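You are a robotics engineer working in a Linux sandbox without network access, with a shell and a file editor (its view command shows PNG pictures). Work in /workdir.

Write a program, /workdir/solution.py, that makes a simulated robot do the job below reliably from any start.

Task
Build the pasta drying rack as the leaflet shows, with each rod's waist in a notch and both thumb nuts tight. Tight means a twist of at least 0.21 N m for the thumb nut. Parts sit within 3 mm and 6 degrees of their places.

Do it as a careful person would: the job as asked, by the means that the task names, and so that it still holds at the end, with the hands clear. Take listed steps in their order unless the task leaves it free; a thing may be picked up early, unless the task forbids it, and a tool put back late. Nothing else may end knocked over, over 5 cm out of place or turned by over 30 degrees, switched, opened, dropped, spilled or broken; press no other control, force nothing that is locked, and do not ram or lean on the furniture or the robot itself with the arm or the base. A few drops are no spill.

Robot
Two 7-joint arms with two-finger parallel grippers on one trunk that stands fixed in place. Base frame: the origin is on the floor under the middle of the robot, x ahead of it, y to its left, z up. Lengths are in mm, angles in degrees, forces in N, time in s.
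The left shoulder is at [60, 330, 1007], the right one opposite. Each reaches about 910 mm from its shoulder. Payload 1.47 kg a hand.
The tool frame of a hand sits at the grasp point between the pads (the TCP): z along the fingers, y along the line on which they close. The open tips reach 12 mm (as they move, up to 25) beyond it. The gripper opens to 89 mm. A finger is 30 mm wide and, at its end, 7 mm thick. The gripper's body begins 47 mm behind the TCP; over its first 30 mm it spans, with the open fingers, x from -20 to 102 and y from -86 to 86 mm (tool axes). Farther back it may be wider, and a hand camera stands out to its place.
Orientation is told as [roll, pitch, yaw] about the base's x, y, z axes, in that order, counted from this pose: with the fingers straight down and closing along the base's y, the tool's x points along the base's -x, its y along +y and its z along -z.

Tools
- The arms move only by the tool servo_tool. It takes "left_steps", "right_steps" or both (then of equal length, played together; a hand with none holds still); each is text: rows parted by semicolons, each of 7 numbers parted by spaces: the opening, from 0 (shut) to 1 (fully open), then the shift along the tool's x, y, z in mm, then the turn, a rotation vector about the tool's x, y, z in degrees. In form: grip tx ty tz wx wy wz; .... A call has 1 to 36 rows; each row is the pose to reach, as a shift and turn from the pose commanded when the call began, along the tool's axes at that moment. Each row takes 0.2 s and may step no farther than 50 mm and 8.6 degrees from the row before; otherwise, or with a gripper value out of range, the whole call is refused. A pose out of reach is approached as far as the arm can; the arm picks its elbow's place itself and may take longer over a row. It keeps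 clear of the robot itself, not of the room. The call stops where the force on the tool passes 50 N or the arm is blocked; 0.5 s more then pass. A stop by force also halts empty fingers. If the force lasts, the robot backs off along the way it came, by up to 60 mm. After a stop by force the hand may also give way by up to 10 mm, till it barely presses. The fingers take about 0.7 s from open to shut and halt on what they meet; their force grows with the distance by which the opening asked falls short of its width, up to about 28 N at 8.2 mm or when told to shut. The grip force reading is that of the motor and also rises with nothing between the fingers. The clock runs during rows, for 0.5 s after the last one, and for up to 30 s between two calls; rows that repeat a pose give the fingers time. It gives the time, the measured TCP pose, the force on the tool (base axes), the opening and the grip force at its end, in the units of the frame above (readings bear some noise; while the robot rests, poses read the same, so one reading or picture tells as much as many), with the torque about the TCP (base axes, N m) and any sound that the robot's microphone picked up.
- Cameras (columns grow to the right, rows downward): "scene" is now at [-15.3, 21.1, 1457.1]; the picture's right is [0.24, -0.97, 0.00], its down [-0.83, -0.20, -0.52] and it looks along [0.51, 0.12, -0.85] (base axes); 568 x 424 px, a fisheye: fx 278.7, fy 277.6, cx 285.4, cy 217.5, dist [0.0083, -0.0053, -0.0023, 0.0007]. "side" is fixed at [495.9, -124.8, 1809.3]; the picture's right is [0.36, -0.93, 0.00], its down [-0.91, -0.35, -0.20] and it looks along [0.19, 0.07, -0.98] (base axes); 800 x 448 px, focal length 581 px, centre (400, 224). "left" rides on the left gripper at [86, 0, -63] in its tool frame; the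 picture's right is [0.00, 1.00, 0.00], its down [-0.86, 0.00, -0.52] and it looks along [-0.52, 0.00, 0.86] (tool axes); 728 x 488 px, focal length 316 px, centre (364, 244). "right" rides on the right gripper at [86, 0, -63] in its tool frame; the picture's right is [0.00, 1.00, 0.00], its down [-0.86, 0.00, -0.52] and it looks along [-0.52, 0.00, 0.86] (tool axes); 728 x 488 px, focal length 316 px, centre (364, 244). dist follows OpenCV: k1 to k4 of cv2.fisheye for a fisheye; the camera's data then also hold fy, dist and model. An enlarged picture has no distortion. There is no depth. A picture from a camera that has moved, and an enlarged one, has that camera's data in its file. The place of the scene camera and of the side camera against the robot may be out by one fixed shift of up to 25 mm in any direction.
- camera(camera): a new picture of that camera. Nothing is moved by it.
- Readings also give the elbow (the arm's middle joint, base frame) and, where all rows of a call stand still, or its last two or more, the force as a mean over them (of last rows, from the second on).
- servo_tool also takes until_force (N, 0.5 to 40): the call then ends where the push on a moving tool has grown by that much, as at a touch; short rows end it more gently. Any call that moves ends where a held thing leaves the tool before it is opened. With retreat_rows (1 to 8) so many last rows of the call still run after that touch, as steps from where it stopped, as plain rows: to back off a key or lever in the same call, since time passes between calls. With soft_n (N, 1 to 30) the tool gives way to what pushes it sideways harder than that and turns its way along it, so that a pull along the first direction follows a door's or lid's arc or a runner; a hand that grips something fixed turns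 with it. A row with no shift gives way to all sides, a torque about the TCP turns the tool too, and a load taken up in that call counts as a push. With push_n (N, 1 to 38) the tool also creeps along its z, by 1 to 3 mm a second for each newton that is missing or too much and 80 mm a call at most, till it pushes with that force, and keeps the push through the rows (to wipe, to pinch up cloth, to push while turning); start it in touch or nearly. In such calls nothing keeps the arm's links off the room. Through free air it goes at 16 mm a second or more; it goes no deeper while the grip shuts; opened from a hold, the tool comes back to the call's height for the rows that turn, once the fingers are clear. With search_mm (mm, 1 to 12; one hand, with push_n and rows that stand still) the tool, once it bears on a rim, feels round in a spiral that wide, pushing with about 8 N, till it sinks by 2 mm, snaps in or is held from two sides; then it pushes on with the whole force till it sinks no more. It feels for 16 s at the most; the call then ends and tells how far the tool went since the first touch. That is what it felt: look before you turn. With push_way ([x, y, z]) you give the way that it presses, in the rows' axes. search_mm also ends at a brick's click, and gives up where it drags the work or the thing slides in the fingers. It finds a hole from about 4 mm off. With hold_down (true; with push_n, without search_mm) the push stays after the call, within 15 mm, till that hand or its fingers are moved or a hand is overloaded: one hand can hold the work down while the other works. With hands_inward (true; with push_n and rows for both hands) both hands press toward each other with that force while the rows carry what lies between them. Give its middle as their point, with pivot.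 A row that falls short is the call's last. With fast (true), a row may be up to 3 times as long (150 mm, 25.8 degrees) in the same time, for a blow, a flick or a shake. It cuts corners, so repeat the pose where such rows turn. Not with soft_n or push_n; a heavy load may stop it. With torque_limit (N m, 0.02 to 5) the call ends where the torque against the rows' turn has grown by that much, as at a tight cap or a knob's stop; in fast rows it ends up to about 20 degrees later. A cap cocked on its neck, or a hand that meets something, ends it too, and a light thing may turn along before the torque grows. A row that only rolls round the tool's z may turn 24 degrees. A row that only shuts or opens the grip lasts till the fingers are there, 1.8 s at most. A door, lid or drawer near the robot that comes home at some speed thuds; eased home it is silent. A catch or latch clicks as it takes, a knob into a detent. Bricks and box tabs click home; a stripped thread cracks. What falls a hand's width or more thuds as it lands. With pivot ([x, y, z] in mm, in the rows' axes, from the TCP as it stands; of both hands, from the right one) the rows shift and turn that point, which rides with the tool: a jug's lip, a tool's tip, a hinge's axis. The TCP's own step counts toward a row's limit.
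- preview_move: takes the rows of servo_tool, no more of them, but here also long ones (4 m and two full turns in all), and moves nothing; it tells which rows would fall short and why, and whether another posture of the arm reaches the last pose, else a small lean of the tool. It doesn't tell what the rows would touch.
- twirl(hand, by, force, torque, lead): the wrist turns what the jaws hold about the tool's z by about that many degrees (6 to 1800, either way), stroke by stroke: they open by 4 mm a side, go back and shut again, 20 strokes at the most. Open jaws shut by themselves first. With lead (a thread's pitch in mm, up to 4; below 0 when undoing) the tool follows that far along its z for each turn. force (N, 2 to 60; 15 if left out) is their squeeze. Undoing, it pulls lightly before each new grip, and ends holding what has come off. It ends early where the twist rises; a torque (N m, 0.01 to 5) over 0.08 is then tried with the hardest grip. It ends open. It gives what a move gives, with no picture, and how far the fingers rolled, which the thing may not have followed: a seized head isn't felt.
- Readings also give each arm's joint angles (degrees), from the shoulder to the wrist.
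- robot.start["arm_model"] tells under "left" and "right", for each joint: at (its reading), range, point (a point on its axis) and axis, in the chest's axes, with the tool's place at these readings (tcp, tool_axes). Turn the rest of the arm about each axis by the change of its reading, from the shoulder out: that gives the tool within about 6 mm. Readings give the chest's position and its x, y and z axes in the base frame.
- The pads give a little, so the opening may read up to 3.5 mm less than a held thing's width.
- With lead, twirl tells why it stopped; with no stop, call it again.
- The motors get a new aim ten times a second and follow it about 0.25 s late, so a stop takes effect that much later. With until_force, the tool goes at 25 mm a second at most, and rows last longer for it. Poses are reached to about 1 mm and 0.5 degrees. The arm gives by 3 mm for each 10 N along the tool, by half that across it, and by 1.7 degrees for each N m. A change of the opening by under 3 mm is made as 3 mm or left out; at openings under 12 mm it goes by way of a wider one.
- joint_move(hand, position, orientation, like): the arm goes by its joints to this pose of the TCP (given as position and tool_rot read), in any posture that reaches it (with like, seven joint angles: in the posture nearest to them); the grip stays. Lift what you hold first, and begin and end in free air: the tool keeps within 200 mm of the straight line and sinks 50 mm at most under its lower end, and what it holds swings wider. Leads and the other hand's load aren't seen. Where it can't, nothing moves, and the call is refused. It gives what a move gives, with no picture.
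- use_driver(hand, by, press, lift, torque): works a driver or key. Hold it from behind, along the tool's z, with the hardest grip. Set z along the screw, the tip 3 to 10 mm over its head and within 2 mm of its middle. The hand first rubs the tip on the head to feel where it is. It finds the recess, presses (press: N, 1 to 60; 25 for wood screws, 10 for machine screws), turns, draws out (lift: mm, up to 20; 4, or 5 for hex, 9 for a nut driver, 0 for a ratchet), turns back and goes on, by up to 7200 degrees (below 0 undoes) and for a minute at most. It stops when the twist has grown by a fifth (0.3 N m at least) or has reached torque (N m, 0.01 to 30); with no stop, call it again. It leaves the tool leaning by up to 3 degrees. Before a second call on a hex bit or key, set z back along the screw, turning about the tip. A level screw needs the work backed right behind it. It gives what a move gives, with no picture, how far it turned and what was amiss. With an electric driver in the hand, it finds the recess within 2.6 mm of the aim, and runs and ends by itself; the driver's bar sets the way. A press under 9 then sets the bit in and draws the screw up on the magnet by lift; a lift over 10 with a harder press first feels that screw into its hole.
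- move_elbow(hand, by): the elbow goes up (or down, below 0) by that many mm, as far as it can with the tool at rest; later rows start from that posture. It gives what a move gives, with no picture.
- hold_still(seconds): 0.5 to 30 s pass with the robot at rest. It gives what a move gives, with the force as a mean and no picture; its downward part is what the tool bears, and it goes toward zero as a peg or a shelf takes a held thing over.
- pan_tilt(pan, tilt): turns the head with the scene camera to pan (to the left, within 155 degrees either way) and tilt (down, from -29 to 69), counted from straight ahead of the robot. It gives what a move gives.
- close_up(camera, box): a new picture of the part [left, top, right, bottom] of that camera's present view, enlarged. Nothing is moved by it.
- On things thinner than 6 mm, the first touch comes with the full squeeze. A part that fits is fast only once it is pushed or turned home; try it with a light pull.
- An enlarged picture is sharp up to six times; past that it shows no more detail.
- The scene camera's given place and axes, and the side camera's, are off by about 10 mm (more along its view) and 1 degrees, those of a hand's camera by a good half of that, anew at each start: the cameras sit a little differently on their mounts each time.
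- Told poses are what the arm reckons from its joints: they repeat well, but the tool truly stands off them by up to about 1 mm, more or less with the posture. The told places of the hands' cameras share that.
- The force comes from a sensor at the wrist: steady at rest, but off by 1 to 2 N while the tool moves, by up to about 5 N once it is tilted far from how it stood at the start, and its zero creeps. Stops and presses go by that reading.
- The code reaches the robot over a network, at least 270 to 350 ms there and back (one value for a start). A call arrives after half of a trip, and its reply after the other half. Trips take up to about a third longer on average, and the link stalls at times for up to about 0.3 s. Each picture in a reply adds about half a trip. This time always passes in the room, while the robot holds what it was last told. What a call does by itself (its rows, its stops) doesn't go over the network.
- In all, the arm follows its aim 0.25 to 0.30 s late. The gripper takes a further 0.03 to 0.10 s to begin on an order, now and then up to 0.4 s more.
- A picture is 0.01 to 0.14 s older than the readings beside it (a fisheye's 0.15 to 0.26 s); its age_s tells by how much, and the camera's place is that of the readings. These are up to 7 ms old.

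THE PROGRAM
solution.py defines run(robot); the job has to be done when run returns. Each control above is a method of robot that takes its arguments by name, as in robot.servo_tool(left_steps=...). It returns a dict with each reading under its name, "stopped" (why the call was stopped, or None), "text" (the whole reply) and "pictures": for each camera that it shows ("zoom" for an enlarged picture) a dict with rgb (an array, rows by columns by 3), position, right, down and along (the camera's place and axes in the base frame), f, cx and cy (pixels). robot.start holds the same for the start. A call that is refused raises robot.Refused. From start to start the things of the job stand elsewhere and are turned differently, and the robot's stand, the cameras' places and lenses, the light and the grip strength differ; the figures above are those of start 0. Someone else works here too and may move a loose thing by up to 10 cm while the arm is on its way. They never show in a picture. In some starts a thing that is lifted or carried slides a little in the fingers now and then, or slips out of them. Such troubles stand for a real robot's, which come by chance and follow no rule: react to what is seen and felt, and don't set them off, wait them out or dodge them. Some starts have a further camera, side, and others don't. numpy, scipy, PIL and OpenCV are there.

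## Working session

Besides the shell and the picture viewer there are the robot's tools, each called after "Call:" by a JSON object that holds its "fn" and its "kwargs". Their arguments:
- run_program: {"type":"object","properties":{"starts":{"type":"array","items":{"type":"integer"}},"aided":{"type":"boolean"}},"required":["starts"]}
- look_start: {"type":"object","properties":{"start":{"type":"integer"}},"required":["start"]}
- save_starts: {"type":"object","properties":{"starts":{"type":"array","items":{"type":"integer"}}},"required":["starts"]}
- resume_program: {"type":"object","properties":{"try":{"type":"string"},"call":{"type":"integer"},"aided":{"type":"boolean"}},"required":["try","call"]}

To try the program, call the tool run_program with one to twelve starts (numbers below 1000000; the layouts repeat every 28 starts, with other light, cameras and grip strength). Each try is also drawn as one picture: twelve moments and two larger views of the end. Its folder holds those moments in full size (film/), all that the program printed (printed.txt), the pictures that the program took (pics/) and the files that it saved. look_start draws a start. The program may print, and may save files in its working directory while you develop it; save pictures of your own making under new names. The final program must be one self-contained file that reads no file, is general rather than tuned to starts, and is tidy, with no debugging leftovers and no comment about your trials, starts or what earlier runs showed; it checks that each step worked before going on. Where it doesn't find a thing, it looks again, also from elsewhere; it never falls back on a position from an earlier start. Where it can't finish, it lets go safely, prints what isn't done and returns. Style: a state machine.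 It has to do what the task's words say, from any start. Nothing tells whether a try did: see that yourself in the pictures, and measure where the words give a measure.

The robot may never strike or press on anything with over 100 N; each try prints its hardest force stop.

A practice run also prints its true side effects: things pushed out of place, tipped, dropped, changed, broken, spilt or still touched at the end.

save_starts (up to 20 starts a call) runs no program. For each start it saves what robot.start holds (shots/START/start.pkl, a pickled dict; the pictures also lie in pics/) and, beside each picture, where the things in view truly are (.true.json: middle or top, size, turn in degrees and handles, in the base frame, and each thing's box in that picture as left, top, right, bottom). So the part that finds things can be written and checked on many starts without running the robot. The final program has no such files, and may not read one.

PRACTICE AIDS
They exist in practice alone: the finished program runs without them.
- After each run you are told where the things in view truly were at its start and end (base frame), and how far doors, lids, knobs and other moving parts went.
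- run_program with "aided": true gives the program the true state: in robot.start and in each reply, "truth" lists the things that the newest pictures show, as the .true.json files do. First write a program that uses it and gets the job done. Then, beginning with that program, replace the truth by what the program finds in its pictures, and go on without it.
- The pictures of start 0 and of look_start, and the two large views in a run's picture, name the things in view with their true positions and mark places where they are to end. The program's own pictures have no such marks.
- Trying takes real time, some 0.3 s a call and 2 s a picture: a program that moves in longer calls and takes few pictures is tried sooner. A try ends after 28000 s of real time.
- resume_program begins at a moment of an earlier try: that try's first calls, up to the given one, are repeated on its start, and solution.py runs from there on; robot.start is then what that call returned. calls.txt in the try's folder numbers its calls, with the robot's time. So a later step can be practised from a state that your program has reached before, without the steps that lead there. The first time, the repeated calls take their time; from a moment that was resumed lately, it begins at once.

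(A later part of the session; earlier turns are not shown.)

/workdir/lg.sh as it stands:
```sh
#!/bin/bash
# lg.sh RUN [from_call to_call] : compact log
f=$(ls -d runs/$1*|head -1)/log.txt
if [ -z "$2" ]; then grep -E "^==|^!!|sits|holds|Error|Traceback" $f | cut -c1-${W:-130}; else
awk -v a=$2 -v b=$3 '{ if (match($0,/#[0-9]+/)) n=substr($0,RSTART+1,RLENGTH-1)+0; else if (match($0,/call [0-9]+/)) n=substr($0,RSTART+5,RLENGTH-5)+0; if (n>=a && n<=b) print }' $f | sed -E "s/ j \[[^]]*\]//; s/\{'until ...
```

Call:
{"fn": "run_program", "kwargs": {"starts": [96,97,98,99,100,101,102,103,104,105,106,107], "aided": true}}

```text
start 96: the program ran to its end; ended at 1331 s after 805 calls; force stops 0; side effects: none; picture: runs/037_start96/film.png
truly, at the start (base frame, mm): pasta rack base middle [747.0, -149.0, 754.0], turned -91.0 degrees; square post middle [702.0, -451.0, 771.0], turned -89.0 degrees; square post middle [702.0, -501.0, 771.0], turned -89.0 degrees; notched beam middle [698.0, -339.0, 770.0], turned 1.0 degrees; clamp rail middle [699.0, -397.0, 766.0], turned 1.0 degrees; drying rod middle [696.0, 292.0, 768.0], turned -93.0 degrees; drying rod middle [694.0, 261.0, 768.0], turned -93.0 degrees; drying rod middle [693.0, 230.0, 768.0], turned -93.0 degrees; drying rod middle [691.0, 199.0, 768.0], turned -93.0 degrees; drying rod middle [689.0, 168.0, 768.0], turned -93.0 degrees; drying rod middle [687.0, 137.0, 768.0], turned -93.0 degrees; drying rod middle [685.0, 106.0, 768.0], turned -93.0 degrees; drying rod middle [683.0, 75.0, 768.0], turned -93.0 degrees; thumb nut middle [712.0, -625.0, 748.0], turned -36.0 degrees; thumb nut middle [797.0, -565.0, 760.0], turned 161.0 degrees
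truly, at the end (base frame, mm): pasta rack base middle [603.0, -149.0, 754.0], turned -91.0 degrees; square post middle [601.0, -262.0, 869.0], turned -1.0 degrees; square post middle [605.0, -26.0, 869.0], turned -1.0 degrees; notched beam middle [603.0, -140.0, 962.0], turned 89.0 degrees; clamp rail middle [587.0, -361.0, 859.0], turned 90.0 degrees; drying rod middle [604.0, -46.0, 967.0], turned -91.0 degrees; drying rod middle [604.0, -73.0, 967.0], turned -90.0 degrees; drying rod middle [603.0, -100.0, 967.0], turned -89.0 degrees; drying rod middle [603.0, -127.0, 967.0], turned -90.0 degrees; drying rod middle [602.0, -154.0, 967.0], turned -91.0 degrees; drying rod middle [603.0, -181.0, 967.0], turned -91.0 degrees; drying rod middle [601.0, -208.0, 967.0], turned -89.0 degrees; drying rod middle [602.0, -235.0, 967.0], turned -90.0 degrees; thumb nut middle [712.0, -625.0, 748.0], turned -36.0 degrees; thumb nut middle [797.0, -565.0, 760.0], turned 161.0 degrees
Setback in insert: the rod slipped (test).
Setback in insert: the rod slipped (test).
Setback in insert: the rail slipped (test).
Setback in draw_part: there is no part in view and in reach for the rail.
Setback in draw_part: there is no part in view and in reach for the rail.
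Setback in draw_part: there is no part in view and in reach for the rail.
calls 805 real 2299

start 97: the program ran to its end; ended at 1177 s after 685 calls; force stops 0; side effects: none; picture: runs/037_start97/film.png
truly, at the start (base frame, mm): pasta rack base middle [734.0, -193.0, 754.0], turned -93.0 degrees; square post middle [698.0, -505.0, 771.0], turned -92.0 degrees; square post middle [696.0, -555.0, 771.0], turned -92.0 degrees; notched beam middle [701.0, -393.0, 770.0], turned -2.0 degrees; clamp rail middle [698.0, -451.0, 766.0], turned -2.0 degrees; drying rod middle [701.0, 226.0, 768.0], turned -97.0 degrees; drying rod middle [698.0, 195.0, 768.0], turned -97.0 degrees; drying rod middle [694.0, 164.0, 768.0], turned -97.0 degrees; drying rod middle [690.0, 133.0, 768.0], turned -97.0 degrees; drying rod middle [686.0, 103.0, 768.0], turned -97.0 degrees; drying rod middle [682.0, 72.0, 768.0], turned -97.0 degrees; drying rod middle [678.0, 41.0, 768.0], turned -97.0 degrees; drying rod middle [674.0, 10.0, 768.0], turned -97.0 degrees; thumb nut middle [696.0, -681.0, 748.0], turned 165.0 degrees; thumb nut middle [692.0, -600.0, 760.0], turned -23.0 degrees
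truly, at the end (base frame, mm): pasta rack base middle [601.0, -190.0, 754.0], turned -90.0 degrees; square post middle [601.0, -308.0, 868.0], turned 0.0 degrees; square post middle [601.0, -72.0, 868.0], turned 0.0 degrees; notched beam middle [601.0, -190.0, 961.0], turned 90.0 degrees; clamp rail middle [580.0, -474.0, 769.0], turned 38.0 degrees; drying rod middle [601.0, -96.0, 966.0], turned -90.0 degrees; drying rod middle [602.0, -123.0, 966.0], turned -88.0 degrees; drying rod middle [602.0, -150.0, 966.0], turned -88.0 degrees; drying rod middle [601.0, -177.0, 966.0], turned -89.0 degrees; drying rod middle [601.0, -204.0, 966.0], turned -88.0 degrees; drying rod middle [600.0, -230.0, 966.0], turned -90.0 degrees; drying rod middle [601.0, -257.0, 966.0], turned -89.0 degrees; drying rod middle [601.0, -285.0, 966.0], turned -90.0 degrees; thumb nut middle [696.0, -681.0, 748.0], turned 165.0 degrees; thumb nut middle [692.0, -600.0, 760.0], turned -23.0 degrees
Setback in insert: the rail slipped (test).
Setback in draw_part: there is no part in view and in reach for the rail.
Setback in draw_part: there is no part in view and in reach for the rail.
Setback in draw_part: there is no part in view and in reach for the rail.
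calls 685 real 2025

start 98: the program ran to its end; ended at 1545 s after 931 calls; force stops 0; side effects: none; picture: runs/037_start98/film.png
truly, at the start (base frame, mm): pasta rack base middle [746.0, -201.0, 754.0], turned -86.0 degrees; square post middle [686.0, -509.0, 771.0], turned -90.0 degrees; square post middle [686.0, -559.0, 771.0], turned -90.0 degrees; notched beam middle [684.0, -397.0, 770.0], turned 0.0 degrees; clamp rail middle [683.0, -455.0, 766.0], turned 0.0 degrees; drying rod middle [710.0, 248.0, 768.0], turned -90.0 degrees; drying rod middle [710.0, 217.0, 768.0], turned -90.0 degrees; drying rod middle [710.0, 186.0, 768.0], turned -90.0 degrees; drying rod middle [710.0, 155.0, 768.0], turned -90.0 degrees; drying rod middle [710.0, 124.0, 768.0], turned -90.0 degrees; drying rod middle [710.0, 93.0, 768.0], turned -90.0 degrees; drying rod middle [709.0, 62.0, 768.0], turned -90.0 degrees; drying rod middle [709.0, 31.0, 768.0], turned -90.0 degrees; thumb nut middle [554.0, -624.0, 760.0], turned 16.0 degrees; thumb nut middle [633.0, -677.0, 748.0], turned -131.0 degrees; rack frame board middle [683.0, -501.0, 750.0], turned -90.0 degrees
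truly, at the end (base frame, mm): pasta rack base middle [603.0, -206.0, 754.0], turned -89.0 degrees; square post middle [606.0, -324.0, 868.0], turned 0.0 degrees; square post middle [601.0, -88.0, 868.0], turned -1.0 degrees; notched beam middle [603.0, -206.0, 961.0], turned 91.0 degrees; clamp rail middle [603.0, -206.0, 977.0], turned 91.0 degrees; drying rod middle [601.0, -112.0, 966.0], turned -89.0 degrees; drying rod middle [602.0, -138.0, 966.0], turned -87.0 degrees; drying rod middle [603.0, -165.0, 966.0], turned -88.0 degrees; drying rod middle [604.0, -192.0, 966.0], turned -87.0 degrees; drying rod middle [604.0, -219.0, 966.0], turned -87.0 degrees; drying rod middle [605.0, -247.0, 966.0], turned -88.0 degrees; drying rod middle [605.0, -273.0, 966.0], turned -88.0 degrees; drying rod middle [606.0, -300.0, 966.0], turned -87.0 degrees; thumb nut middle [606.0, -324.0, 996.0], turned -128.0 degrees; thumb nut middle [601.0, -89.0, 996.0], turned -148.0 degrees; rack frame board middle [683.0, -501.0, 750.0], turned -90.0 degrees
Setback in insert: the rod slipped (test).
Setback in insert: the rail slipped (test).
Setback in insert: the nut slipped (test).
Setback in insert: the nut slipped (test).
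The rack is built and both thumb nuts are tight.
calls 931 real 2420

start 99: the program ran to its end; ended at 1178 s after 666 calls; force stops 0; side effects: none; picture: runs/037_start99/film.png
truly, at the start (base frame, mm): pasta rack base middle [749.0, -138.0, 754.0], turned -92.0 degrees; square post middle [719.0, -451.0, 771.0], turned -89.0 degrees; square post middle [719.0, -501.0, 771.0], turned -89.0 degrees; notched beam middle [714.0, -339.0, 770.0], turned 1.0 degrees; clamp rail middle [715.0, -397.0, 766.0], turned 1.0 degrees; drying rod middle [687.0, 279.0, 768.0], turned -91.0 degrees; drying rod middle [687.0, 248.0, 768.0], turned -91.0 degrees; drying rod middle [686.0, 217.0, 768.0], turned -91.0 degrees; drying rod middle [686.0, 186.0, 768.0], turned -91.0 degrees; drying rod middle [685.0, 155.0, 768.0], turned -91.0 degrees; drying rod middle [685.0, 124.0, 768.0], turned -91.0 degrees; drying rod middle [684.0, 93.0, 768.0], turned -91.0 degrees; drying rod middle [684.0, 62.0, 768.0], turned -91.0 degrees; thumb nut middle [722.0, -616.0, 748.0], turned -45.0 degrees; thumb nut middle [775.0, -612.0, 748.0], turned 155.0 degrees; rack rod board middle [686.0, 171.0, 754.0], turned -91.0 degrees
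truly, at the end (base frame, mm): pasta rack base middle [606.0, -142.0, 754.0], turned -92.0 degrees; square post middle [609.0, -25.0, 868.0], turned -2.0 degrees; square post middle [602.0, -260.0, 868.0], turned -2.0 degrees; notched beam middle [605.0, -143.0, 961.0], turned 88.0 degrees; clamp rail middle [707.0, -396.0, 766.0], turned -5.0 degrees; drying rod middle [606.0, -103.0, 966.0], turned -92.0 degrees; drying rod middle [606.0, -129.0, 966.0], turned -90.0 degrees; drying rod middle [605.0, -156.0, 966.0], turned -90.0 degrees; drying rod middle [604.0, -184.0, 966.0], turned -91.0 degrees; drying rod middle [801.0, -119.0, 746.0], turned -98.0 degrees; drying rod middle [603.0, -210.0, 966.0], turned -92.0 degrees; drying rod middle [602.0, -237.0, 966.0], turned -92.0 degrees; drying rod middle [842.0, -228.0, 746.0], turned 132.0 degrees; thumb nut middle [722.0, -616.0, 748.0], turned -45.0 degrees; thumb nut middle [775.0, -612.0, 748.0], turned 155.0 degrees
Setback in insert: the post slipped (test).
Setback in insert: the rod slipped (test).
Setback in insert: the rod slipped (test).
Setback in draw_part: there is no part in view and in reach for the rod 7.
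Setback in draw_part: there is no part in view and in reach for the rod 7.
Setback in draw_part: there is no part in view and in reach for the rod 7.
Setback in draw_part: there is no part in view and in reach for the rod 7.
calls 666 real 2067

start 100: the program ran to its end; ended at 1150 s after 569 calls; force stops 0; side effects: none; picture: runs/037_start100/film.png
truly, at the start (base frame, mm): pasta rack base middle [731.0, -156.0, 754.0], turned -103.0 degrees; square post middle [700.0, -498.0, 771.0], turned -87.0 degrees; square post middle [703.0, -548.0, 771.0], turned -87.0 degrees; notched beam middle [692.0, -386.0, 770.0], turned 3.0 degrees; clamp rail middle [695.0, -444.0, 766.0], turned 3.0 degrees; drying rod middle [723.0, 279.0, 768.0], turned -91.0 degrees; drying rod middle [723.0, 248.0, 768.0], turned -91.0 degrees; drying rod middle [722.0, 217.0, 768.0], turned -91.0 degrees; drying rod middle [722.0, 186.0, 768.0], turned -91.0 degrees; drying rod middle [722.0, 155.0, 768.0], turned -91.0 degrees; drying rod middle [721.0, 124.0, 768.0], turned -91.0 degrees; drying rod middle [721.0, 93.0, 768.0], turned -91.0 degrees; drying rod middle [720.0, 62.0, 768.0], turned -91.0 degrees; thumb nut middle [652.0, -633.0, 751.0], turned 56.0 degrees; thumb nut middle [778.0, -633.0, 748.0], turned -69.0 degrees; rack rod board middle [722.0, 170.0, 754.0], turned -91.0 degrees
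truly, at the end (base frame, mm): pasta rack base middle [592.0, -109.0, 760.0], turned -57.0 degrees; square post middle [529.0, -14.0, 878.0], turned -148.0 degrees; square post middle [575.0, -340.0, 751.0], turned -69.0 degrees; notched beam middle [692.0, -386.0, 770.0], turned 3.0 degrees; clamp rail middle [695.0, -444.0, 766.0], turned 3.0 degrees; drying rod middle [723.0, 279.0, 768.0], turned -91.0 degrees; drying rod middle [723.0, 248.0, 768.0], turned -91.0 degrees; drying rod middle [723.0, 217.0, 768.0], turned -91.0 degrees; drying rod middle [722.0, 186.0, 768.0], turned -91.0 degrees; drying rod middle [722.0, 155.0, 768.0], turned -91.0 degrees; drying rod middle [721.0, 124.0, 768.0], turned -91.0 degrees; drying rod middle [721.0, 93.0, 768.0], turned -91.0 degrees; drying rod middle [720.0, 62.0, 768.0], turned -91.0 degrees; thumb nut middle [652.0, -634.0, 751.0], turned 57.0 degrees; thumb nut middle [778.0, -633.0, 748.0], turned -69.0 degrees; rack frame board middle [697.0, -490.0, 750.0], turned -87.0 degrees
Setback in insert: the post slipped (test).
Setback in set_down: the post slipped out of the fingers.
Setback in sight: the base is not where it was seen.
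Setback in draw_part: there is no part in view and in reach for the right post.
calls 569 real 2039

start 101: the program ran to its end; ended at 1588 s after 992 calls; force stops 0; side effects: none; picture: runs/037_start101/film.png
truly, at the start (base frame, mm): pasta rack base middle [761.0, -151.0, 754.0], turned -87.0 degrees; square post middle [728.0, -453.0, 771.0], turned -90.0 degrees; square post middle [728.0, -503.0, 771.0], turned -90.0 degrees; notched beam middle [726.0, -341.0, 770.0], turned 0.0 degrees; clamp rail middle [726.0, -399.0, 766.0], turned 0.0 degrees; drying rod middle [693.0, 292.0, 768.0], turned -82.0 degrees; drying rod middle [698.0, 261.0, 768.0], turned -82.0 degrees; drying rod middle [702.0, 230.0, 768.0], turned -82.0 degrees; drying rod middle [706.0, 200.0, 768.0], turned -82.0 degrees; drying rod middle [710.0, 169.0, 768.0], turned -82.0 degrees; drying rod middle [714.0, 138.0, 768.0], turned -82.0 degrees; drying rod middle [718.0, 108.0, 768.0], turned -82.0 degrees; drying rod middle [722.0, 77.0, 768.0], turned -82.0 degrees; thumb nut middle [598.0, -632.0, 748.0], turned 145.0 degrees; thumb nut middle [761.0, -634.0, 748.0], turned 1.0 degrees
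truly, at the end (base frame, mm): pasta rack base middle [607.0, -153.0, 754.0], turned -90.0 degrees; square post middle [607.0, -271.0, 868.0], turned -2.0 degrees; square post middle [607.0, -35.0, 868.0], turned 0.0 degrees; notched beam middle [607.0, -153.0, 961.0], turned 90.0 degrees; clamp rail middle [607.0, -153.0, 977.0], turned 90.0 degrees; drying rod middle [607.0, -59.0, 966.0], turned -90.0 degrees; drying rod middle [607.0, -85.0, 966.0], turned -88.0 degrees; drying rod middle [607.0, -112.0, 966.0], turned -88.0 degrees; drying rod middle [607.0, -139.0, 966.0], turned -88.0 degrees; drying rod middle [607.0, -166.0, 966.0], turned -90.0 degrees; drying rod middle [607.0, -193.0, 966.0], turned -89.0 degrees; drying rod middle [608.0, -220.0, 966.0], turned -90.0 degrees; drying rod middle [608.0, -247.0, 966.0], turned -90.0 degrees; thumb nut middle [590.0, -304.0, 753.0], turned -2.0 degrees; thumb nut middle [607.0, -271.0, 996.0], turned -72.0 degrees; rack frame board middle [726.0, -445.0, 750.0], turned -90.0 degrees
Setback in insert: the rod slipped (test).
Setback in insert: the nut slipped (test).
Setback in insert: the nut slipped (test).
Setback in draw_part: there is no part in view and in reach for the left nut.
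Setback in examine: the right arm finds no way.
Setback in draw_part: there is no part in view and in reach for the left nut.
Setback in examine: the right arm finds no way.
calls 992 real 2412

start 102: the program ran to its end; ended at 1307 s after 802 calls; force stops 0; side effects: none; picture: runs/037_start102/film.png
truly, at the start (base frame, mm): pasta rack base middle [740.0, -50.0, 754.0], turned -90.0 degrees; square post middle [707.0, -358.0, 771.0], turned -90.0 degrees; square post middle [707.0, -408.0, 771.0], turned -90.0 degrees; notched beam middle [705.0, -246.0, 770.0], turned 0.0 degrees; clamp rail middle [705.0, -304.0, 766.0], turned 0.0 degrees; drying rod middle [728.0, 393.0, 768.0], turned -98.0 degrees; drying rod middle [724.0, 362.0, 768.0], turned -98.0 degrees; drying rod middle [720.0, 331.0, 768.0], turned -98.0 degrees; drying rod middle [715.0, 300.0, 768.0], turned -98.0 degrees; drying rod middle [711.0, 270.0, 768.0], turned -98.0 degrees; drying rod middle [707.0, 239.0, 768.0], turned -98.0 degrees; drying rod middle [703.0, 208.0, 768.0], turned -98.0 degrees; drying rod middle [699.0, 177.0, 768.0], turned -98.0 degrees; thumb nut middle [629.0, -494.0, 751.0], turned 132.0 degrees; thumb nut middle [565.0, -514.0, 748.0], turned -82.0 degrees
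truly, at the end (base frame, mm): pasta rack base middle [602.0, -49.0, 754.0], turned -90.0 degrees; square post middle [601.0, -167.0, 868.0], turned 178.0 degrees; square post middle [603.0, 69.0, 868.0], turned 0.0 degrees; notched beam middle [601.0, -49.0, 961.0], turned 90.0 degrees; clamp rail middle [601.0, -49.0, 977.0], turned 90.0 degrees; drying rod middle [603.0, 45.0, 966.0], turned -91.0 degrees; drying rod middle [602.0, 18.0, 966.0], turned -91.0 degrees; drying rod middle [602.0, -8.0, 966.0], turned -89.0 degrees; drying rod middle [601.0, -35.0, 966.0], turned -89.0 degrees; drying rod middle [601.0, -62.0, 966.0], turned -89.0 degrees; drying rod middle [601.0, -89.0, 966.0], turned -89.0 degrees; drying rod middle [600.0, -116.0, 966.0], turned -90.0 degrees; drying rod middle [600.0, -143.0, 966.0], turned -91.0 degrees; thumb nut middle [646.0, -436.0, 760.0], turned -153.0 degrees; thumb nut middle [601.0, -167.0, 996.0], turned 142.0 degrees
Setback in insert: the post slipped (test).
Setback in insert: the rod slipped (test).
Setback in set_down: the nut slipped (test).
Setback in set_down: the nut slipped (test).
Setback in pick: the right arm finds no way.
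Setback in pick: the right arm finds no way.
calls 802 real 2153

start 103: the program ran to its end; ended at 2259 s after 1261 calls; force stops 0; side effects: none; picture: runs/037_start103/film.png
truly, at the start (base frame, mm): pasta rack base middle [734.0, -50.0, 754.0], turned -84.0 degrees; square post middle [697.0, -369.0, 771.0], turned -94.0 degrees; square post middle [693.0, -419.0, 771.0], turned -94.0 degrees; notched beam middle [701.0, -257.0, 770.0], turned -4.0 degrees; clamp rail middle [698.0, -315.0, 766.0], turned -4.0 degrees; drying rod middle [703.0, 375.0, 768.0], turned -88.0 degrees; drying rod middle [704.0, 345.0, 768.0], turned -88.0 degrees; drying rod middle [705.0, 314.0, 768.0], turned -88.0 degrees; drying rod middle [706.0, 283.0, 768.0], turned -88.0 degrees; drying rod middle [707.0, 252.0, 768.0], turned -88.0 degrees; drying rod middle [708.0, 221.0, 768.0], turned -88.0 degrees; drying rod middle [710.0, 190.0, 768.0], turned -88.0 degrees; drying rod middle [711.0, 159.0, 768.0], turned -88.0 degrees; thumb nut middle [559.0, -162.0, 748.0], turned -18.0 degrees; thumb nut middle [751.0, -546.0, 748.0], turned -67.0 degrees; rack frame board middle [695.0, -361.0, 750.0], turned -94.0 degrees
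truly, at the end (base frame, mm): pasta rack base middle [605.0, -50.0, 754.0], turned -90.0 degrees; square post middle [605.0, 68.0, 868.0], turned -2.0 degrees; square post middle [604.0, -168.0, 868.0], turned 88.0 degrees; notched beam middle [605.0, -50.0, 961.0], turned 90.0 degrees; clamp rail middle [605.0, -50.0, 977.0], turned 90.0 degrees; drying rod middle [606.0, 44.0, 966.0], turned -90.0 degrees; drying rod middle [606.0, 18.0, 966.0], turned -90.0 degrees; drying rod middle [605.0, -10.0, 966.0], turned -90.0 degrees; drying rod middle [604.0, -37.0, 966.0], turned -88.0 degrees; drying rod middle [606.0, -64.0, 966.0], turned -88.0 degrees; drying rod middle [604.0, -91.0, 966.0], turned 92.0 degrees; drying rod middle [605.0, -118.0, 966.0], turned -90.0 degrees; drying rod middle [606.0, -145.0, 966.0], turned -90.0 degrees; thumb nut middle [605.0, 68.0, 996.0], turned -39.0 degrees; thumb nut middle [604.0, -168.0, 996.0], turned 108.0 degrees
Setback in examine: the nut does not lie where it should.
Setback in set_down: the nut slipped (test).
Setback in insert: the post slipped (test).
Setback in pick: the post slipped out of the fingers.
Setback in insert: the rod slipped (test).
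Setback in insert: the rod slipped (test).
Setback in set_down: the nut slipped (test).
Setback in examine: the nut does not lie where it should.
The rack is built and both thumb nuts are tight.
calls 1261 real 3286

start 104: the program ran to its end; ended at 1500 s after 898 calls; force stops 0; side effects: rack nut1 on the floor; picture: runs/037_start104/film.png
truly, at the start (base frame, mm): pasta rack base middle [752.0, -152.0, 754.0], turned -90.0 degrees; square post middle [705.0, -456.0, 771.0], turned -91.0 degrees; square post middle [704.0, -506.0, 771.0], turned -91.0 degrees; notched beam middle [704.0, -344.0, 770.0], turned -1.0 degrees; clamp rail middle [703.0, -402.0, 766.0], turned -1.0 degrees; drying rod middle [704.0, 257.0, 768.0], turned -92.0 degrees; drying rod middle [703.0, 226.0, 768.0], turned -92.0 degrees; drying rod middle [702.0, 195.0, 768.0], turned -92.0 degrees; drying rod middle [701.0, 164.0, 768.0], turned -92.0 degrees; drying rod middle [700.0, 133.0, 768.0], turned -92.0 degrees; drying rod middle [700.0, 102.0, 768.0], turned -92.0 degrees; drying rod middle [699.0, 71.0, 768.0], turned -92.0 degrees; drying rod middle [698.0, 40.0, 768.0], turned -92.0 degrees; thumb nut middle [550.0, -473.0, 760.0], turned -177.0 degrees; thumb nut middle [725.0, -598.0, 748.0], turned -157.0 degrees; rack rod board middle [701.0, 149.0, 754.0], turned -92.0 degrees
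truly, at the end (base frame, mm): pasta rack base middle [602.0, -151.0, 754.0], turned -90.0 degrees; square post middle [602.0, -269.0, 868.0], turned -2.0 degrees; square post middle [603.0, -34.0, 868.0], turned 0.0 degrees; notched beam middle [602.0, -152.0, 961.0], turned 90.0 degrees; clamp rail middle [602.0, -152.0, 977.0], turned 90.0 degrees; drying rod middle [601.0, -247.0, 966.0], turned -90.0 degrees; drying rod middle [601.0, -220.0, 966.0], turned -92.0 degrees; drying rod middle [602.0, -193.0, 966.0], turned -92.0 degrees; drying rod middle [602.0, -166.0, 966.0], turned -90.0 degrees; drying rod middle [602.0, -139.0, 966.0], turned -90.0 degrees; drying rod middle [602.0, -112.0, 966.0], turned -91.0 degrees; drying rod middle [602.0, -85.0, 966.0], turned -91.0 degrees; drying rod middle [602.0, -57.0, 966.0], turned -90.0 degrees; thumb nut middle [602.0, -269.0, 996.0], turned 44.0 degrees; thumb nut middle [1119.0, -1477.0, 8.0], turned -97.0 degrees; rack rod board middle [701.0, 149.0, 754.0], turned -92.0 degrees
Setback in insert: the beam slipped (test).
Setback in insert: the nut slipped (test).
Setback in examine: the nut does not lie where it should.
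Setback in examine: the nut does not lie where it should.
Setback in examine: the nut does not lie where it should.
calls 898 real 2416

start 105: the program ran to its end; ended at 1436 s after 888 calls; force stops 0; side effects: none; picture: runs/037_start105/film.png
truly, at the start (base frame, mm): pasta rack base middle [766.0, -92.0, 754.0], turned -94.0 degrees; square post middle [707.0, -408.0, 771.0], turned -90.0 degrees; square post middle [707.0, -458.0, 771.0], turned -90.0 degrees; notched beam middle [705.0, -296.0, 770.0], turned 0.0 degrees; clamp rail middle [705.0, -354.0, 766.0], turned 0.0 degrees; drying rod middle [727.0, 334.0, 768.0], turned -91.0 degrees; drying rod middle [726.0, 303.0, 768.0], turned -91.0 degrees; drying rod middle [726.0, 272.0, 768.0], turned -91.0 degrees; drying rod middle [725.0, 241.0, 768.0], turned -91.0 degrees; drying rod middle [724.0, 210.0, 768.0], turned -91.0 degrees; drying rod middle [723.0, 179.0, 768.0], turned -91.0 degrees; drying rod middle [722.0, 148.0, 768.0], turned -91.0 degrees; drying rod middle [722.0, 117.0, 768.0], turned -91.0 degrees; thumb nut middle [596.0, -573.0, 748.0], turned 119.0 degrees; thumb nut middle [672.0, -556.0, 748.0], turned 118.0 degrees; rack rod board middle [724.0, 226.0, 754.0], turned -91.0 degrees
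truly, at the end (base frame, mm): pasta rack base middle [600.0, -91.0, 754.0], turned -91.0 degrees; square post middle [598.0, -209.0, 868.0], turned -2.0 degrees; square post middle [602.0, 27.0, 868.0], turned -3.0 degrees; notched beam middle [600.0, -91.0, 961.0], turned 89.0 degrees; clamp rail middle [600.0, -91.0, 977.0], turned 89.0 degrees; drying rod middle [602.0, 4.0, 966.0], turned -91.0 degrees; drying rod middle [602.0, -24.0, 966.0], turned -89.0 degrees; drying rod middle [600.0, -51.0, 966.0], turned -90.0 degrees; drying rod middle [600.0, -78.0, 966.0], turned -90.0 degrees; drying rod middle [600.0, -105.0, 966.0], turned -89.0 degrees; drying rod middle [600.0, -132.0, 966.0], turned -90.0 degrees; drying rod middle [600.0, -159.0, 966.0], turned -89.0 degrees; drying rod middle [599.0, -186.0, 966.0], turned -89.0 degrees; thumb nut middle [598.0, -209.0, 996.0], turned -28.0 degrees; thumb nut middle [602.0, 27.0, 996.0], turned 61.0 degrees; rack frame board middle [705.0, -400.0, 750.0], turned -90.0 degrees
Setback in insert: the rail slipped (test).
Setback in draw_part: there is no part in view and in reach for the rail.
Setback in inspect: the left arm finds no place to look from.
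Setback in insert: the nut slipped (test).
The rack is built and both thumb nuts are tight.
calls 888 real 2351

start 106: the program ran to its end; ended at 1497 s after 927 calls; force stops 0; side effects: rack base on the floor; rack post0 on the floor; rack post1 on the floor; rack beam on the floor; rack rail on the floor; rack rod0 on the floor; picture: runs/037_start106/film.png
truly, at the start (base frame, mm): pasta rack base middle [755.0, -101.0, 754.0], turned -90.0 degrees; square post middle [713.0, -405.0, 771.0], turned -90.0 degrees; square post middle [713.0, -455.0, 771.0], turned -90.0 degrees; notched beam middle [710.0, -293.0, 770.0], turned 0.0 degrees; clamp rail middle [711.0, -351.0, 766.0], turned 0.0 degrees; drying rod middle [705.0, 332.0, 768.0], turned -86.0 degrees; drying rod middle [707.0, 301.0, 768.0], turned -86.0 degrees; drying rod middle [709.0, 270.0, 768.0], turned -86.0 degrees; drying rod middle [711.0, 239.0, 768.0], turned -86.0 degrees; drying rod middle [713.0, 208.0, 768.0], turned -86.0 degrees; drying rod middle [715.0, 177.0, 768.0], turned -86.0 degrees; drying rod middle [717.0, 146.0, 768.0], turned -86.0 degrees; drying rod middle [719.0, 115.0, 768.0], turned -86.0 degrees; thumb nut middle [605.0, -498.0, 760.0], turned -24.0 degrees; thumb nut middle [725.0, -564.0, 748.0], turned -78.0 degrees; rack frame board middle [711.0, -397.0, 750.0], turned -90.0 degrees
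truly, at the end (base frame, mm): pasta rack base middle [-107.0, -533.0, 76.0], turned -138.0 degrees; square post middle [-105.0, -724.0, 13.0], turned 44.0 degrees; square post middle [54.0, -540.0, 52.0], turned -48.0 degrees; notched beam middle [46.0, -712.0, 22.0], turned 43.0 degrees; clamp rail middle [-106.0, -894.0, 14.0], turned -132.0 degrees; drying rod middle [-449.0, -859.0, 6.0], turned 68.0 degrees; drying rod middle [345.0, 21.0, 6.0], turned 59.0 degrees; drying rod middle [116.0, -658.0, 6.0], turned 68.0 degrees; drying rod middle [159.0, -668.0, 15.0], turned -14.0 degrees; drying rod middle [328.0, -688.0, 6.0], turned 87.0 degrees; drying rod middle [311.0, -394.0, 6.0], turned 60.0 degrees; drying rod middle [553.0, -817.0, 6.0], turned -12.0 degrees; drying rod middle [-111.0, -877.0, 29.0], turned 159.0 degrees; thumb nut middle [660.0, 121.0, 760.0], turned 111.0 degrees; thumb nut middle [-17.0, -816.0, 16.0], turned -137.0 degrees; rack rod board middle [712.0, 223.0, 754.0], turned -86.0 degrees
Setback in insert: the post slipped (test).
Setback in insert: the rod slipped (test).
Setback in insert: the rod slipped (test).
Setback in set_down: the right arm finds no way.
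Setback in sight: the rail is not where it was seen.
Setback in survey: the base is not in view.
Setback in survey: the base is not in view.
calls 927 real 2382

start 107: the program ran to its end; ended at 1627 s after 1014 calls; force stops 0; side effects: none; picture: runs/037_start107/film.png
truly, at the start (base frame, mm): pasta rack base middle [747.0, -205.0, 754.0], turned -87.0 degrees; square post middle [709.0, -525.0, 771.0], turned -88.0 degrees; square post middle [711.0, -575.0, 771.0], turned -88.0 degrees; notched beam middle [702.0, -414.0, 770.0], turned 2.0 degrees; clamp rail middle [705.0, -472.0, 766.0], turned 2.0 degrees; drying rod middle [702.0, 239.0, 768.0], turned -84.0 degrees; drying rod middle [706.0, 209.0, 768.0], turned -84.0 degrees; drying rod middle [709.0, 178.0, 768.0], turned -84.0 degrees; drying rod middle [713.0, 147.0, 768.0], turned -84.0 degrees; drying rod middle [716.0, 116.0, 768.0], turned -84.0 degrees; drying rod middle [720.0, 85.0, 768.0], turned -84.0 degrees; drying rod middle [723.0, 55.0, 768.0], turned -84.0 degrees; drying rod middle [727.0, 24.0, 768.0], turned -84.0 degrees; thumb nut middle [569.0, -282.0, 748.0], turned 142.0 degrees; thumb nut middle [816.0, -639.0, 760.0], turned -47.0 degrees
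truly, at the end (base frame, mm): pasta rack base middle [603.0, -207.0, 754.0], turned -90.0 degrees; square post middle [604.0, -89.0, 868.0], turned 0.0 degrees; square post middle [603.0, -326.0, 868.0], turned 90.0 degrees; notched beam middle [603.0, -207.0, 961.0], turned 90.0 degrees; clamp rail middle [603.0, -510.0, 765.0], turned 101.0 degrees; drying rod middle [605.0, -113.0, 966.0], turned -91.0 degrees; drying rod middle [604.0, -140.0, 966.0], turned -88.0 degrees; drying rod middle [604.0, -167.0, 966.0], turned -89.0 degrees; drying rod middle [604.0, -194.0, 966.0], turned -90.0 degrees; drying rod middle [604.0, -221.0, 966.0], turned -90.0 degrees; drying rod middle [604.0, -248.0, 966.0], turned -91.0 degrees; drying rod middle [603.0, -275.0, 966.0], turned -88.0 degrees; drying rod middle [603.0, -301.0, 966.0], turned 89.0 degrees; thumb nut middle [640.0, -700.0, 748.0], turned 150.0 degrees; thumb nut middle [816.0, -639.0, 760.0], turned -47.0 degrees; rack frame board middle [707.0, -518.0, 750.0], turned -88.0 degrees
Setback in examine: the nut does not lie where it should.
Setback in insert: the post slipped (test).
Setback in insert: the rod slipped (test).
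Setback in insert: the rod slipped (test).
Setback in pick: the rail slipped out of the fingers.
Setback in insert: the rail slipped (test).
Setback in pick: the rail is not where it was seen.
Setback in pick: the rail is not where it was seen.
calls 1014 real 2496
```

```bash
cd /workdir
grep -h "DROP" runs/037_*/log.txt | wc -l; n=$(grep -n "finds no way" runs/037_start106/log.txt | head -1 | cut -d: -f1); sed -n "$((n-32)),$((n+22))p" runs/037_start106/log.txt | grep -v "picture\|relocate" | sed -E "s/ +/ /g; s/, /,/g" | cut -c1-215
```

```text
35
 #730 servo r n3 {'until_force': 3} [610.5,-219.8,1019.5] [-0.3,-0.1,179.3] F [0.5,0.0,0.4] w 26.7 j [ 40 20 -35 87 12 77 4] t1165 stopped in row 3 (right hand): the force on the tool changed by as much as was asked
== tighten call 730 real 1880 
 #731 twirl r n1 [610.0,-219.1,1018.5] [-0.6,-0.3,39.6] F [0.5,0.0,0.1] w 40.5 j [ 37 18 -30 88 9 76 146] t1194 ['fingers rolled: 500.0','strokes: 4']
 #732 servo r n2 [608.9,-220.2,1015.4] [0.3,-0.1,39.6] F [0.3,-0.3,0.2] w 40.5 j [ 36 18 -30 88 10 76 145] t1196 
 #733 servo r n7 [609.4,-220.1,1084.9] [0.3,0.0,39.6] F [0.4,-0.1,0.3] w 40.5 j [ 34 20 -30 75 10 88 146] t1198 
 rack [('base',[-0.6,-0.4,-0.0]),('post',[0.1,0.4,-0.6]),('post',[-0.8,0.3,-0.6]),('beam',[-0.4,0.5,-0.6])] like [] base [ 608.1 -102.2 754.3] 89.7 tips [array([610.9,16.1,991.2]),array([ 608.5,-219.9,991.4])]
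 sits right nut True [1.3 1. 2.9] 2.4
 holds right nut True like 0.89
== choose call 735 real 1961 
== pick call 735 real 1962 right nut -> [660. 120. 762.] x[1. 0. 0.] z[0. 0. 1.] g80
 #737 servo r n14 [603.8,-536.1,848.1] [0.1,-30.0,89.7] F [0.6,-0.1,-0.1] w 40.5 j [-15 43 -23 79 40 83 42] t1205 
 #738 servo r n2 [603.7,-535.9,848.2] [0.1,-30.0,89.7] F [0.5,-0.1,-0.1] w 40.5 j [-15 43 -23 79 40 83 43] t1206 
 #741 servo r n3 [604.5,-513.7,809.1] [0.1,-30.0,89.7] F [0.8,0.0,0.1] w 40.5 j [-13 44 -22 84 42 77 41] t1209 
 #744 servo r n2 [604.3,-512.0,805.8] [0.1,-30.0,90.2] F [0.6,-0.1,0.0] w 40.5 j [-13 44 -22 84 42 76 41] t1213 
 #745 servo r n2 [604.3,-512.2,805.9] [0.1,-30.0,90.2] F [0.6,-0.1,0.1] w 40.5 j [-13 44 -22 84 42 76 41] t1214 
 #746 servo r n7 {'until_force': 4} [604.5,-498.9,783.0] [0.1,-30.0,90.2] F [0.4,-0.2,0.1] w 40.5 j [-12 45 -21 86 42 73 40] t1216 
 #747 servo r n2 [604.4,-499.2,783.3] [0.1,-30.0,90.2] F [0.5,-0.2,0.3] w 25.9 j [-12 45 -21 86 42 73 40] t1218 
 #748 servo r n5 [604.0,-499.4,813.3] [0.1,-30.0,90.2] F [0.6,-0.2,-0.7] w 25.9 j [-10 42 -23 86 42 76 41] t1220 
== set_down call 748 real 1988 
 #749 preview right hand would fall short: row 20,21,22,23,24,25,26,27,28,29,30 (row 20: joint 7 at its end (1 is at the shoulder); short by 6.0 mm and 70.0 degrees; another posture of the arm reaches the last pose)
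 #750 preview right hand would fall short: row 21,22,23,24,25,26,27,28,29,30,31,32 (row 21: joint 7 at its end (1 is at the shoulder); short by 6.0 mm and 74.0 degrees; another posture of the arm reaches the last po
 #751 preview right hand would fall short: row 20,21,22,23,24,25,26,27,28,29,30,31 (row 20: joint 7 at its end (1 is at the shoulder); short by 6.0 mm and 76.0 degrees; another posture of the arm reaches the last po
 #753 servo r n25 [419.0,-540.1,1059.9] [0.0,15.2,159.7] F [0.3,-0.2,-0.4] w 25.9 j [ 8 -30 -32 129 -17 62 4] t1230 
 #754 joint r n1 [420.0,-539.9,1059.9] [0.1,14.8,159.8] F [0.2,0.0,-0.2] w 25.9 j [-26 -24 -5 129 1 60 -11] t1232 
 #755 preview right hand would fall short: row 15,16,17,18,19 (row 15: joint 7 at its end (1 is at the shoulder); short by 4.0 mm and 30.0 degrees; another posture of the arm reaches the last pose)
 #756 preview right hand would fall short: row 15,16,17,18,19,20 (row 15: joint 7 at its end (1 is at the shoulder); short by 4.0 mm and 31.0 degrees; another posture of the arm reaches the last pose)
 #757 preview right hand would fall short: row 24 (row 24: the arm is stretched; short by 11.0 mm and 236.0 degrees; another posture of the arm reaches the last pose)
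!! SETBACK the right arm finds no way
== recover call 757 real 2039 
== set_down call 757 real 2039 
 #759 servo r n13 [600.8,-419.8,813.1] [-0.4,-29.6,120.7] F [0.4,-0.1,-0.7] w 25.9 j [-19 42 1 82 19 79 34] t1238 
 hold change [-0. 0. 0.] [ 0. -0. 0.] like 0.46 0.61 0.62
 #762 servo r n2 [600.0,-420.2,795.0] [0.1,-29.8,119.9] F [0.5,-0.1,-0.5] w 25.9 j [-18 44 1 82 19 77 34] t1242 
 #763 servo r n5 {'until_force': 3} [600.6,-420.1,783.0] [0.1,-29.8,119.9] F [0.3,-0.3,0.2] w 25.9 j [-18 45 1 82 19 76 34] t1244 stopped in row 5 (right hand): the force on the tool changed by as much as was asked;
 #764 servo r n2 [600.6,-420.1,783.0] [0.1,-29.8,119.9] F [0.4,-0.2,-0.1] w 39.2 j [-18 45 1 82 19 76 34] t1246 
 #765 servo r n7 [617.1,-450.4,844.0] [0.1,-29.8,119.9] F [0.5,0.0,-0.1] w 39.2 j [-20 46 1 70 18 87 36] t1248 
== examine call 765 real 2064 
 #767 servo r n3 [585.8,-389.9,876.0] [0.0,-29.7,119.9] F [0.6,-0.3,0.1] w 39.2 j [-17 33 2 87 20 83 38] t1250 
 #771 servo r n13 [627.3,-337.5,847.6] [-14.8,-0.3,80.8] F [0.2,-0.2,0.1] w 39.2 j [ 10 19 -10 119 2 28 98] t1256 
 examined [-0.2 0.7 -1. ] 0.0 [ 600.2 -419.1 761.4] x[ 1. -0. -0.] z[0. 0. 1.] like 0.85 tilt 0 [([600.0,-419.0,760.0],0)]
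== choose call 773 real 2078 
== pick call 773 real 2078 right nut -> [660. 120. 762.] x[1. 0. 0.] z[0. 0. 1.] g78
 #775 servo r n18 [609.3,-502.4,985.2] [23.0,-4.8,168.6] F [0.3,-0.2,0.2] w 39.2 j [ -2 24 -8 84 -20 78 6] t1266 
 #776 servo r n13 [619.0,-385.9,851.9] [0.2,-30.1,-120.1] F [0.1,-0.1,0.3] w 39.2 j [ 1 38 4 84 -28 78 -45] t1270 
 #777 servo r n2 [618.9,-385.9,851.8] [0.2,-30.1,-120.1] F [0.0,-0.2,0.3] w 39.2 j [ 1 38 4 84 -28 78 -45] t1271 
```

```bash
cd /workdir; W=200 ./lg.sh 037_start106 786 835 | grep -v "picture\|relocate\|hold change" | sed -E 's/stopped in row/STOP/' | cut -c1-175 | head -42
```

```text
 #786 servo r n5 [601.3,-418.5,817.4] [0.2,-30.1,-120.1] F [0.3,-0.2,-0.4] w 27.5 t1284 
== set_down call 786 real 2107 
 #788 servo r n27 [519.2,70.7,1061.1] [2.0,-26.2,-24.9] F [0.1,-0.3,-0.6] w 27.5 t1293 
 #789 servo r n11 [658.6,119.5,816.6] [-0.2,-29.8,-14.7] F [0.2,-0.3,-0.4] w 27.5 t1296 
 #792 servo r n2 [659.1,120.2,799.3] [0.3,-29.9,-15.0] F [0.1,-0.3,-0.4] w 27.5 t1300 
 #793 servo r n5 uf3 [659.2,120.7,787.2] [0.3,-29.9,-15.0] F [0.4,-0.1,0.3] w 27.5 t1302 STOP 5 (right hand): the force on the tool changed by as much as was asked; the comman
 #794 servo r n2 [659.1,120.7,787.2] [0.3,-29.9,-15.0] F [0.3,-0.4,0.0] w 38.9 t1303 
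 #795 servo r n7 [625.4,129.6,847.8] [0.4,-29.9,-15.0] F [0.1,-0.4,-0.1] w 38.9 t1306 
== examine call 795 real 2146 
 #797 servo r n19 [690.7,109.0,876.1] [0.6,-30.0,-15.3] F [0.1,-0.2,0.1] w 38.9 t1311 
 #801 servo r n3 [645.4,121.5,825.5] [0.0,-30.0,-15.0] F [0.0,-0.3,0.1] w 38.9 t1316 
 examined [-0.1 -0.1 0.2] 0.0 [660. 120.4 763.1] x[1. 0. 0.] z[-0. 0. 1.] like 0.87 tilt 0 [([660.0,121.0,760.0],0)]
== choose call 803 real 2161 
== sight call 803 real 2161 
 #804 preview right hand would fall short: row 19 (row 19: joint 7 at its end (1 is at the shoulder); short by 11.0 mm and 140.0 degrees; another posture of the arm reaches th
 #805 preview right hand would fall short: row 19 (row 19: joint 2,7 at its end (1 is at the shoulder); short by 8.0 mm and 139.0 degrees; another posture of the arm reaches t
 #806 preview right hand would fall short: row 19 (row 19: joint 2,7 at its end (1 is at the shoulder); short by 9.0 mm and 140.0 degrees; another posture of the arm reaches t
 #807 preview right hand would fall short: row 19 (row 19: joint 7 at its end (1 is at the shoulder); short by 11.0 mm and 140.0 degrees; another posture of the arm reaches th
 #808 preview right hand would fall short: row 13,14,15,16,17,18,19 (row 13: joint 7 at its end (1 is at the shoulder); short by 7.0 mm and 72.0 degrees; another posture of th
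 #809 joint r n1 [419.5,-539.9,1060.1] [-0.1,15.0,159.9] F [0.2,-0.3,0.0] w 38.9 t1328 
 #811 servo r n2 [420.3,-539.8,1060.2] [0.0,15.0,160.1] F [0.1,-0.3,0.2] w 38.9 t1330 
 #813 servo l n16 [583.4,201.7,1045.3] [-3.3,-0.5,104.4] F [-0.1,0.8,0.0] w 18.9 t1334 
 #814 servo l n6 [634.6,97.0,1042.3] [-0.3,0.2,74.4] F [-0.2,0.3,0.1] w 18.9 t1336 
 #818 servo l n3 [583.0,111.7,1031.0] [0.0,0.2,74.5] F [0.0,0.5,0.0] w 18.9 t1340 
 rack [('base',[0.2,3.5,0.0]),('post',[-0.3,3.9,0.0]),('post',[0.5,3.6,0.0]),('beam',[0.4,3.6,0.0])] like [0.04] base [608.3 -98.7 754.4] 89.72 tips [array([610.6,19.9,991.3])
!! SETBACK the rail is not where it was seen
== recover call 820 real 2223 
== survey call 820 real 2223 
 #822 servo l n18 [576.6,281.0,994.1] [-5.6,27.2,168.0] F [-0.3,0.8,-0.2] w 18.9 t1347 
 #823 servo l n3 [575.1,299.9,989.3] [0.1,30.9,-179.8] F [-0.2,0.6,-0.3] w 18.9 t1349 
 #824 servo l n2 [575.2,299.8,989.4] [0.0,31.0,-179.8] F [-0.2,0.6,-0.1] w 88.3 t1351 
 #828 servo l n9 [634.8,59.4,1049.3] [0.0,30.9,-179.8] F [-0.1,0.6,-0.4] w 88.3 t1356 
 #832 servo l n15 [420.4,540.7,1060.1] [0.1,15.1,-160.4] F [-0.1,0.8,0.0] w 88.3 t1362 
 #834 servo r n7 [572.6,-618.9,992.3] [0.0,30.8,-180.0] F [0.1,-0.2,0.1] w 38.9 t1365 
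 #835 servo r n2 [572.4,-618.7,992.5] [0.1,30.8,180.0] F [0.1,-0.1,0.1] w 88.8 t1367 
```

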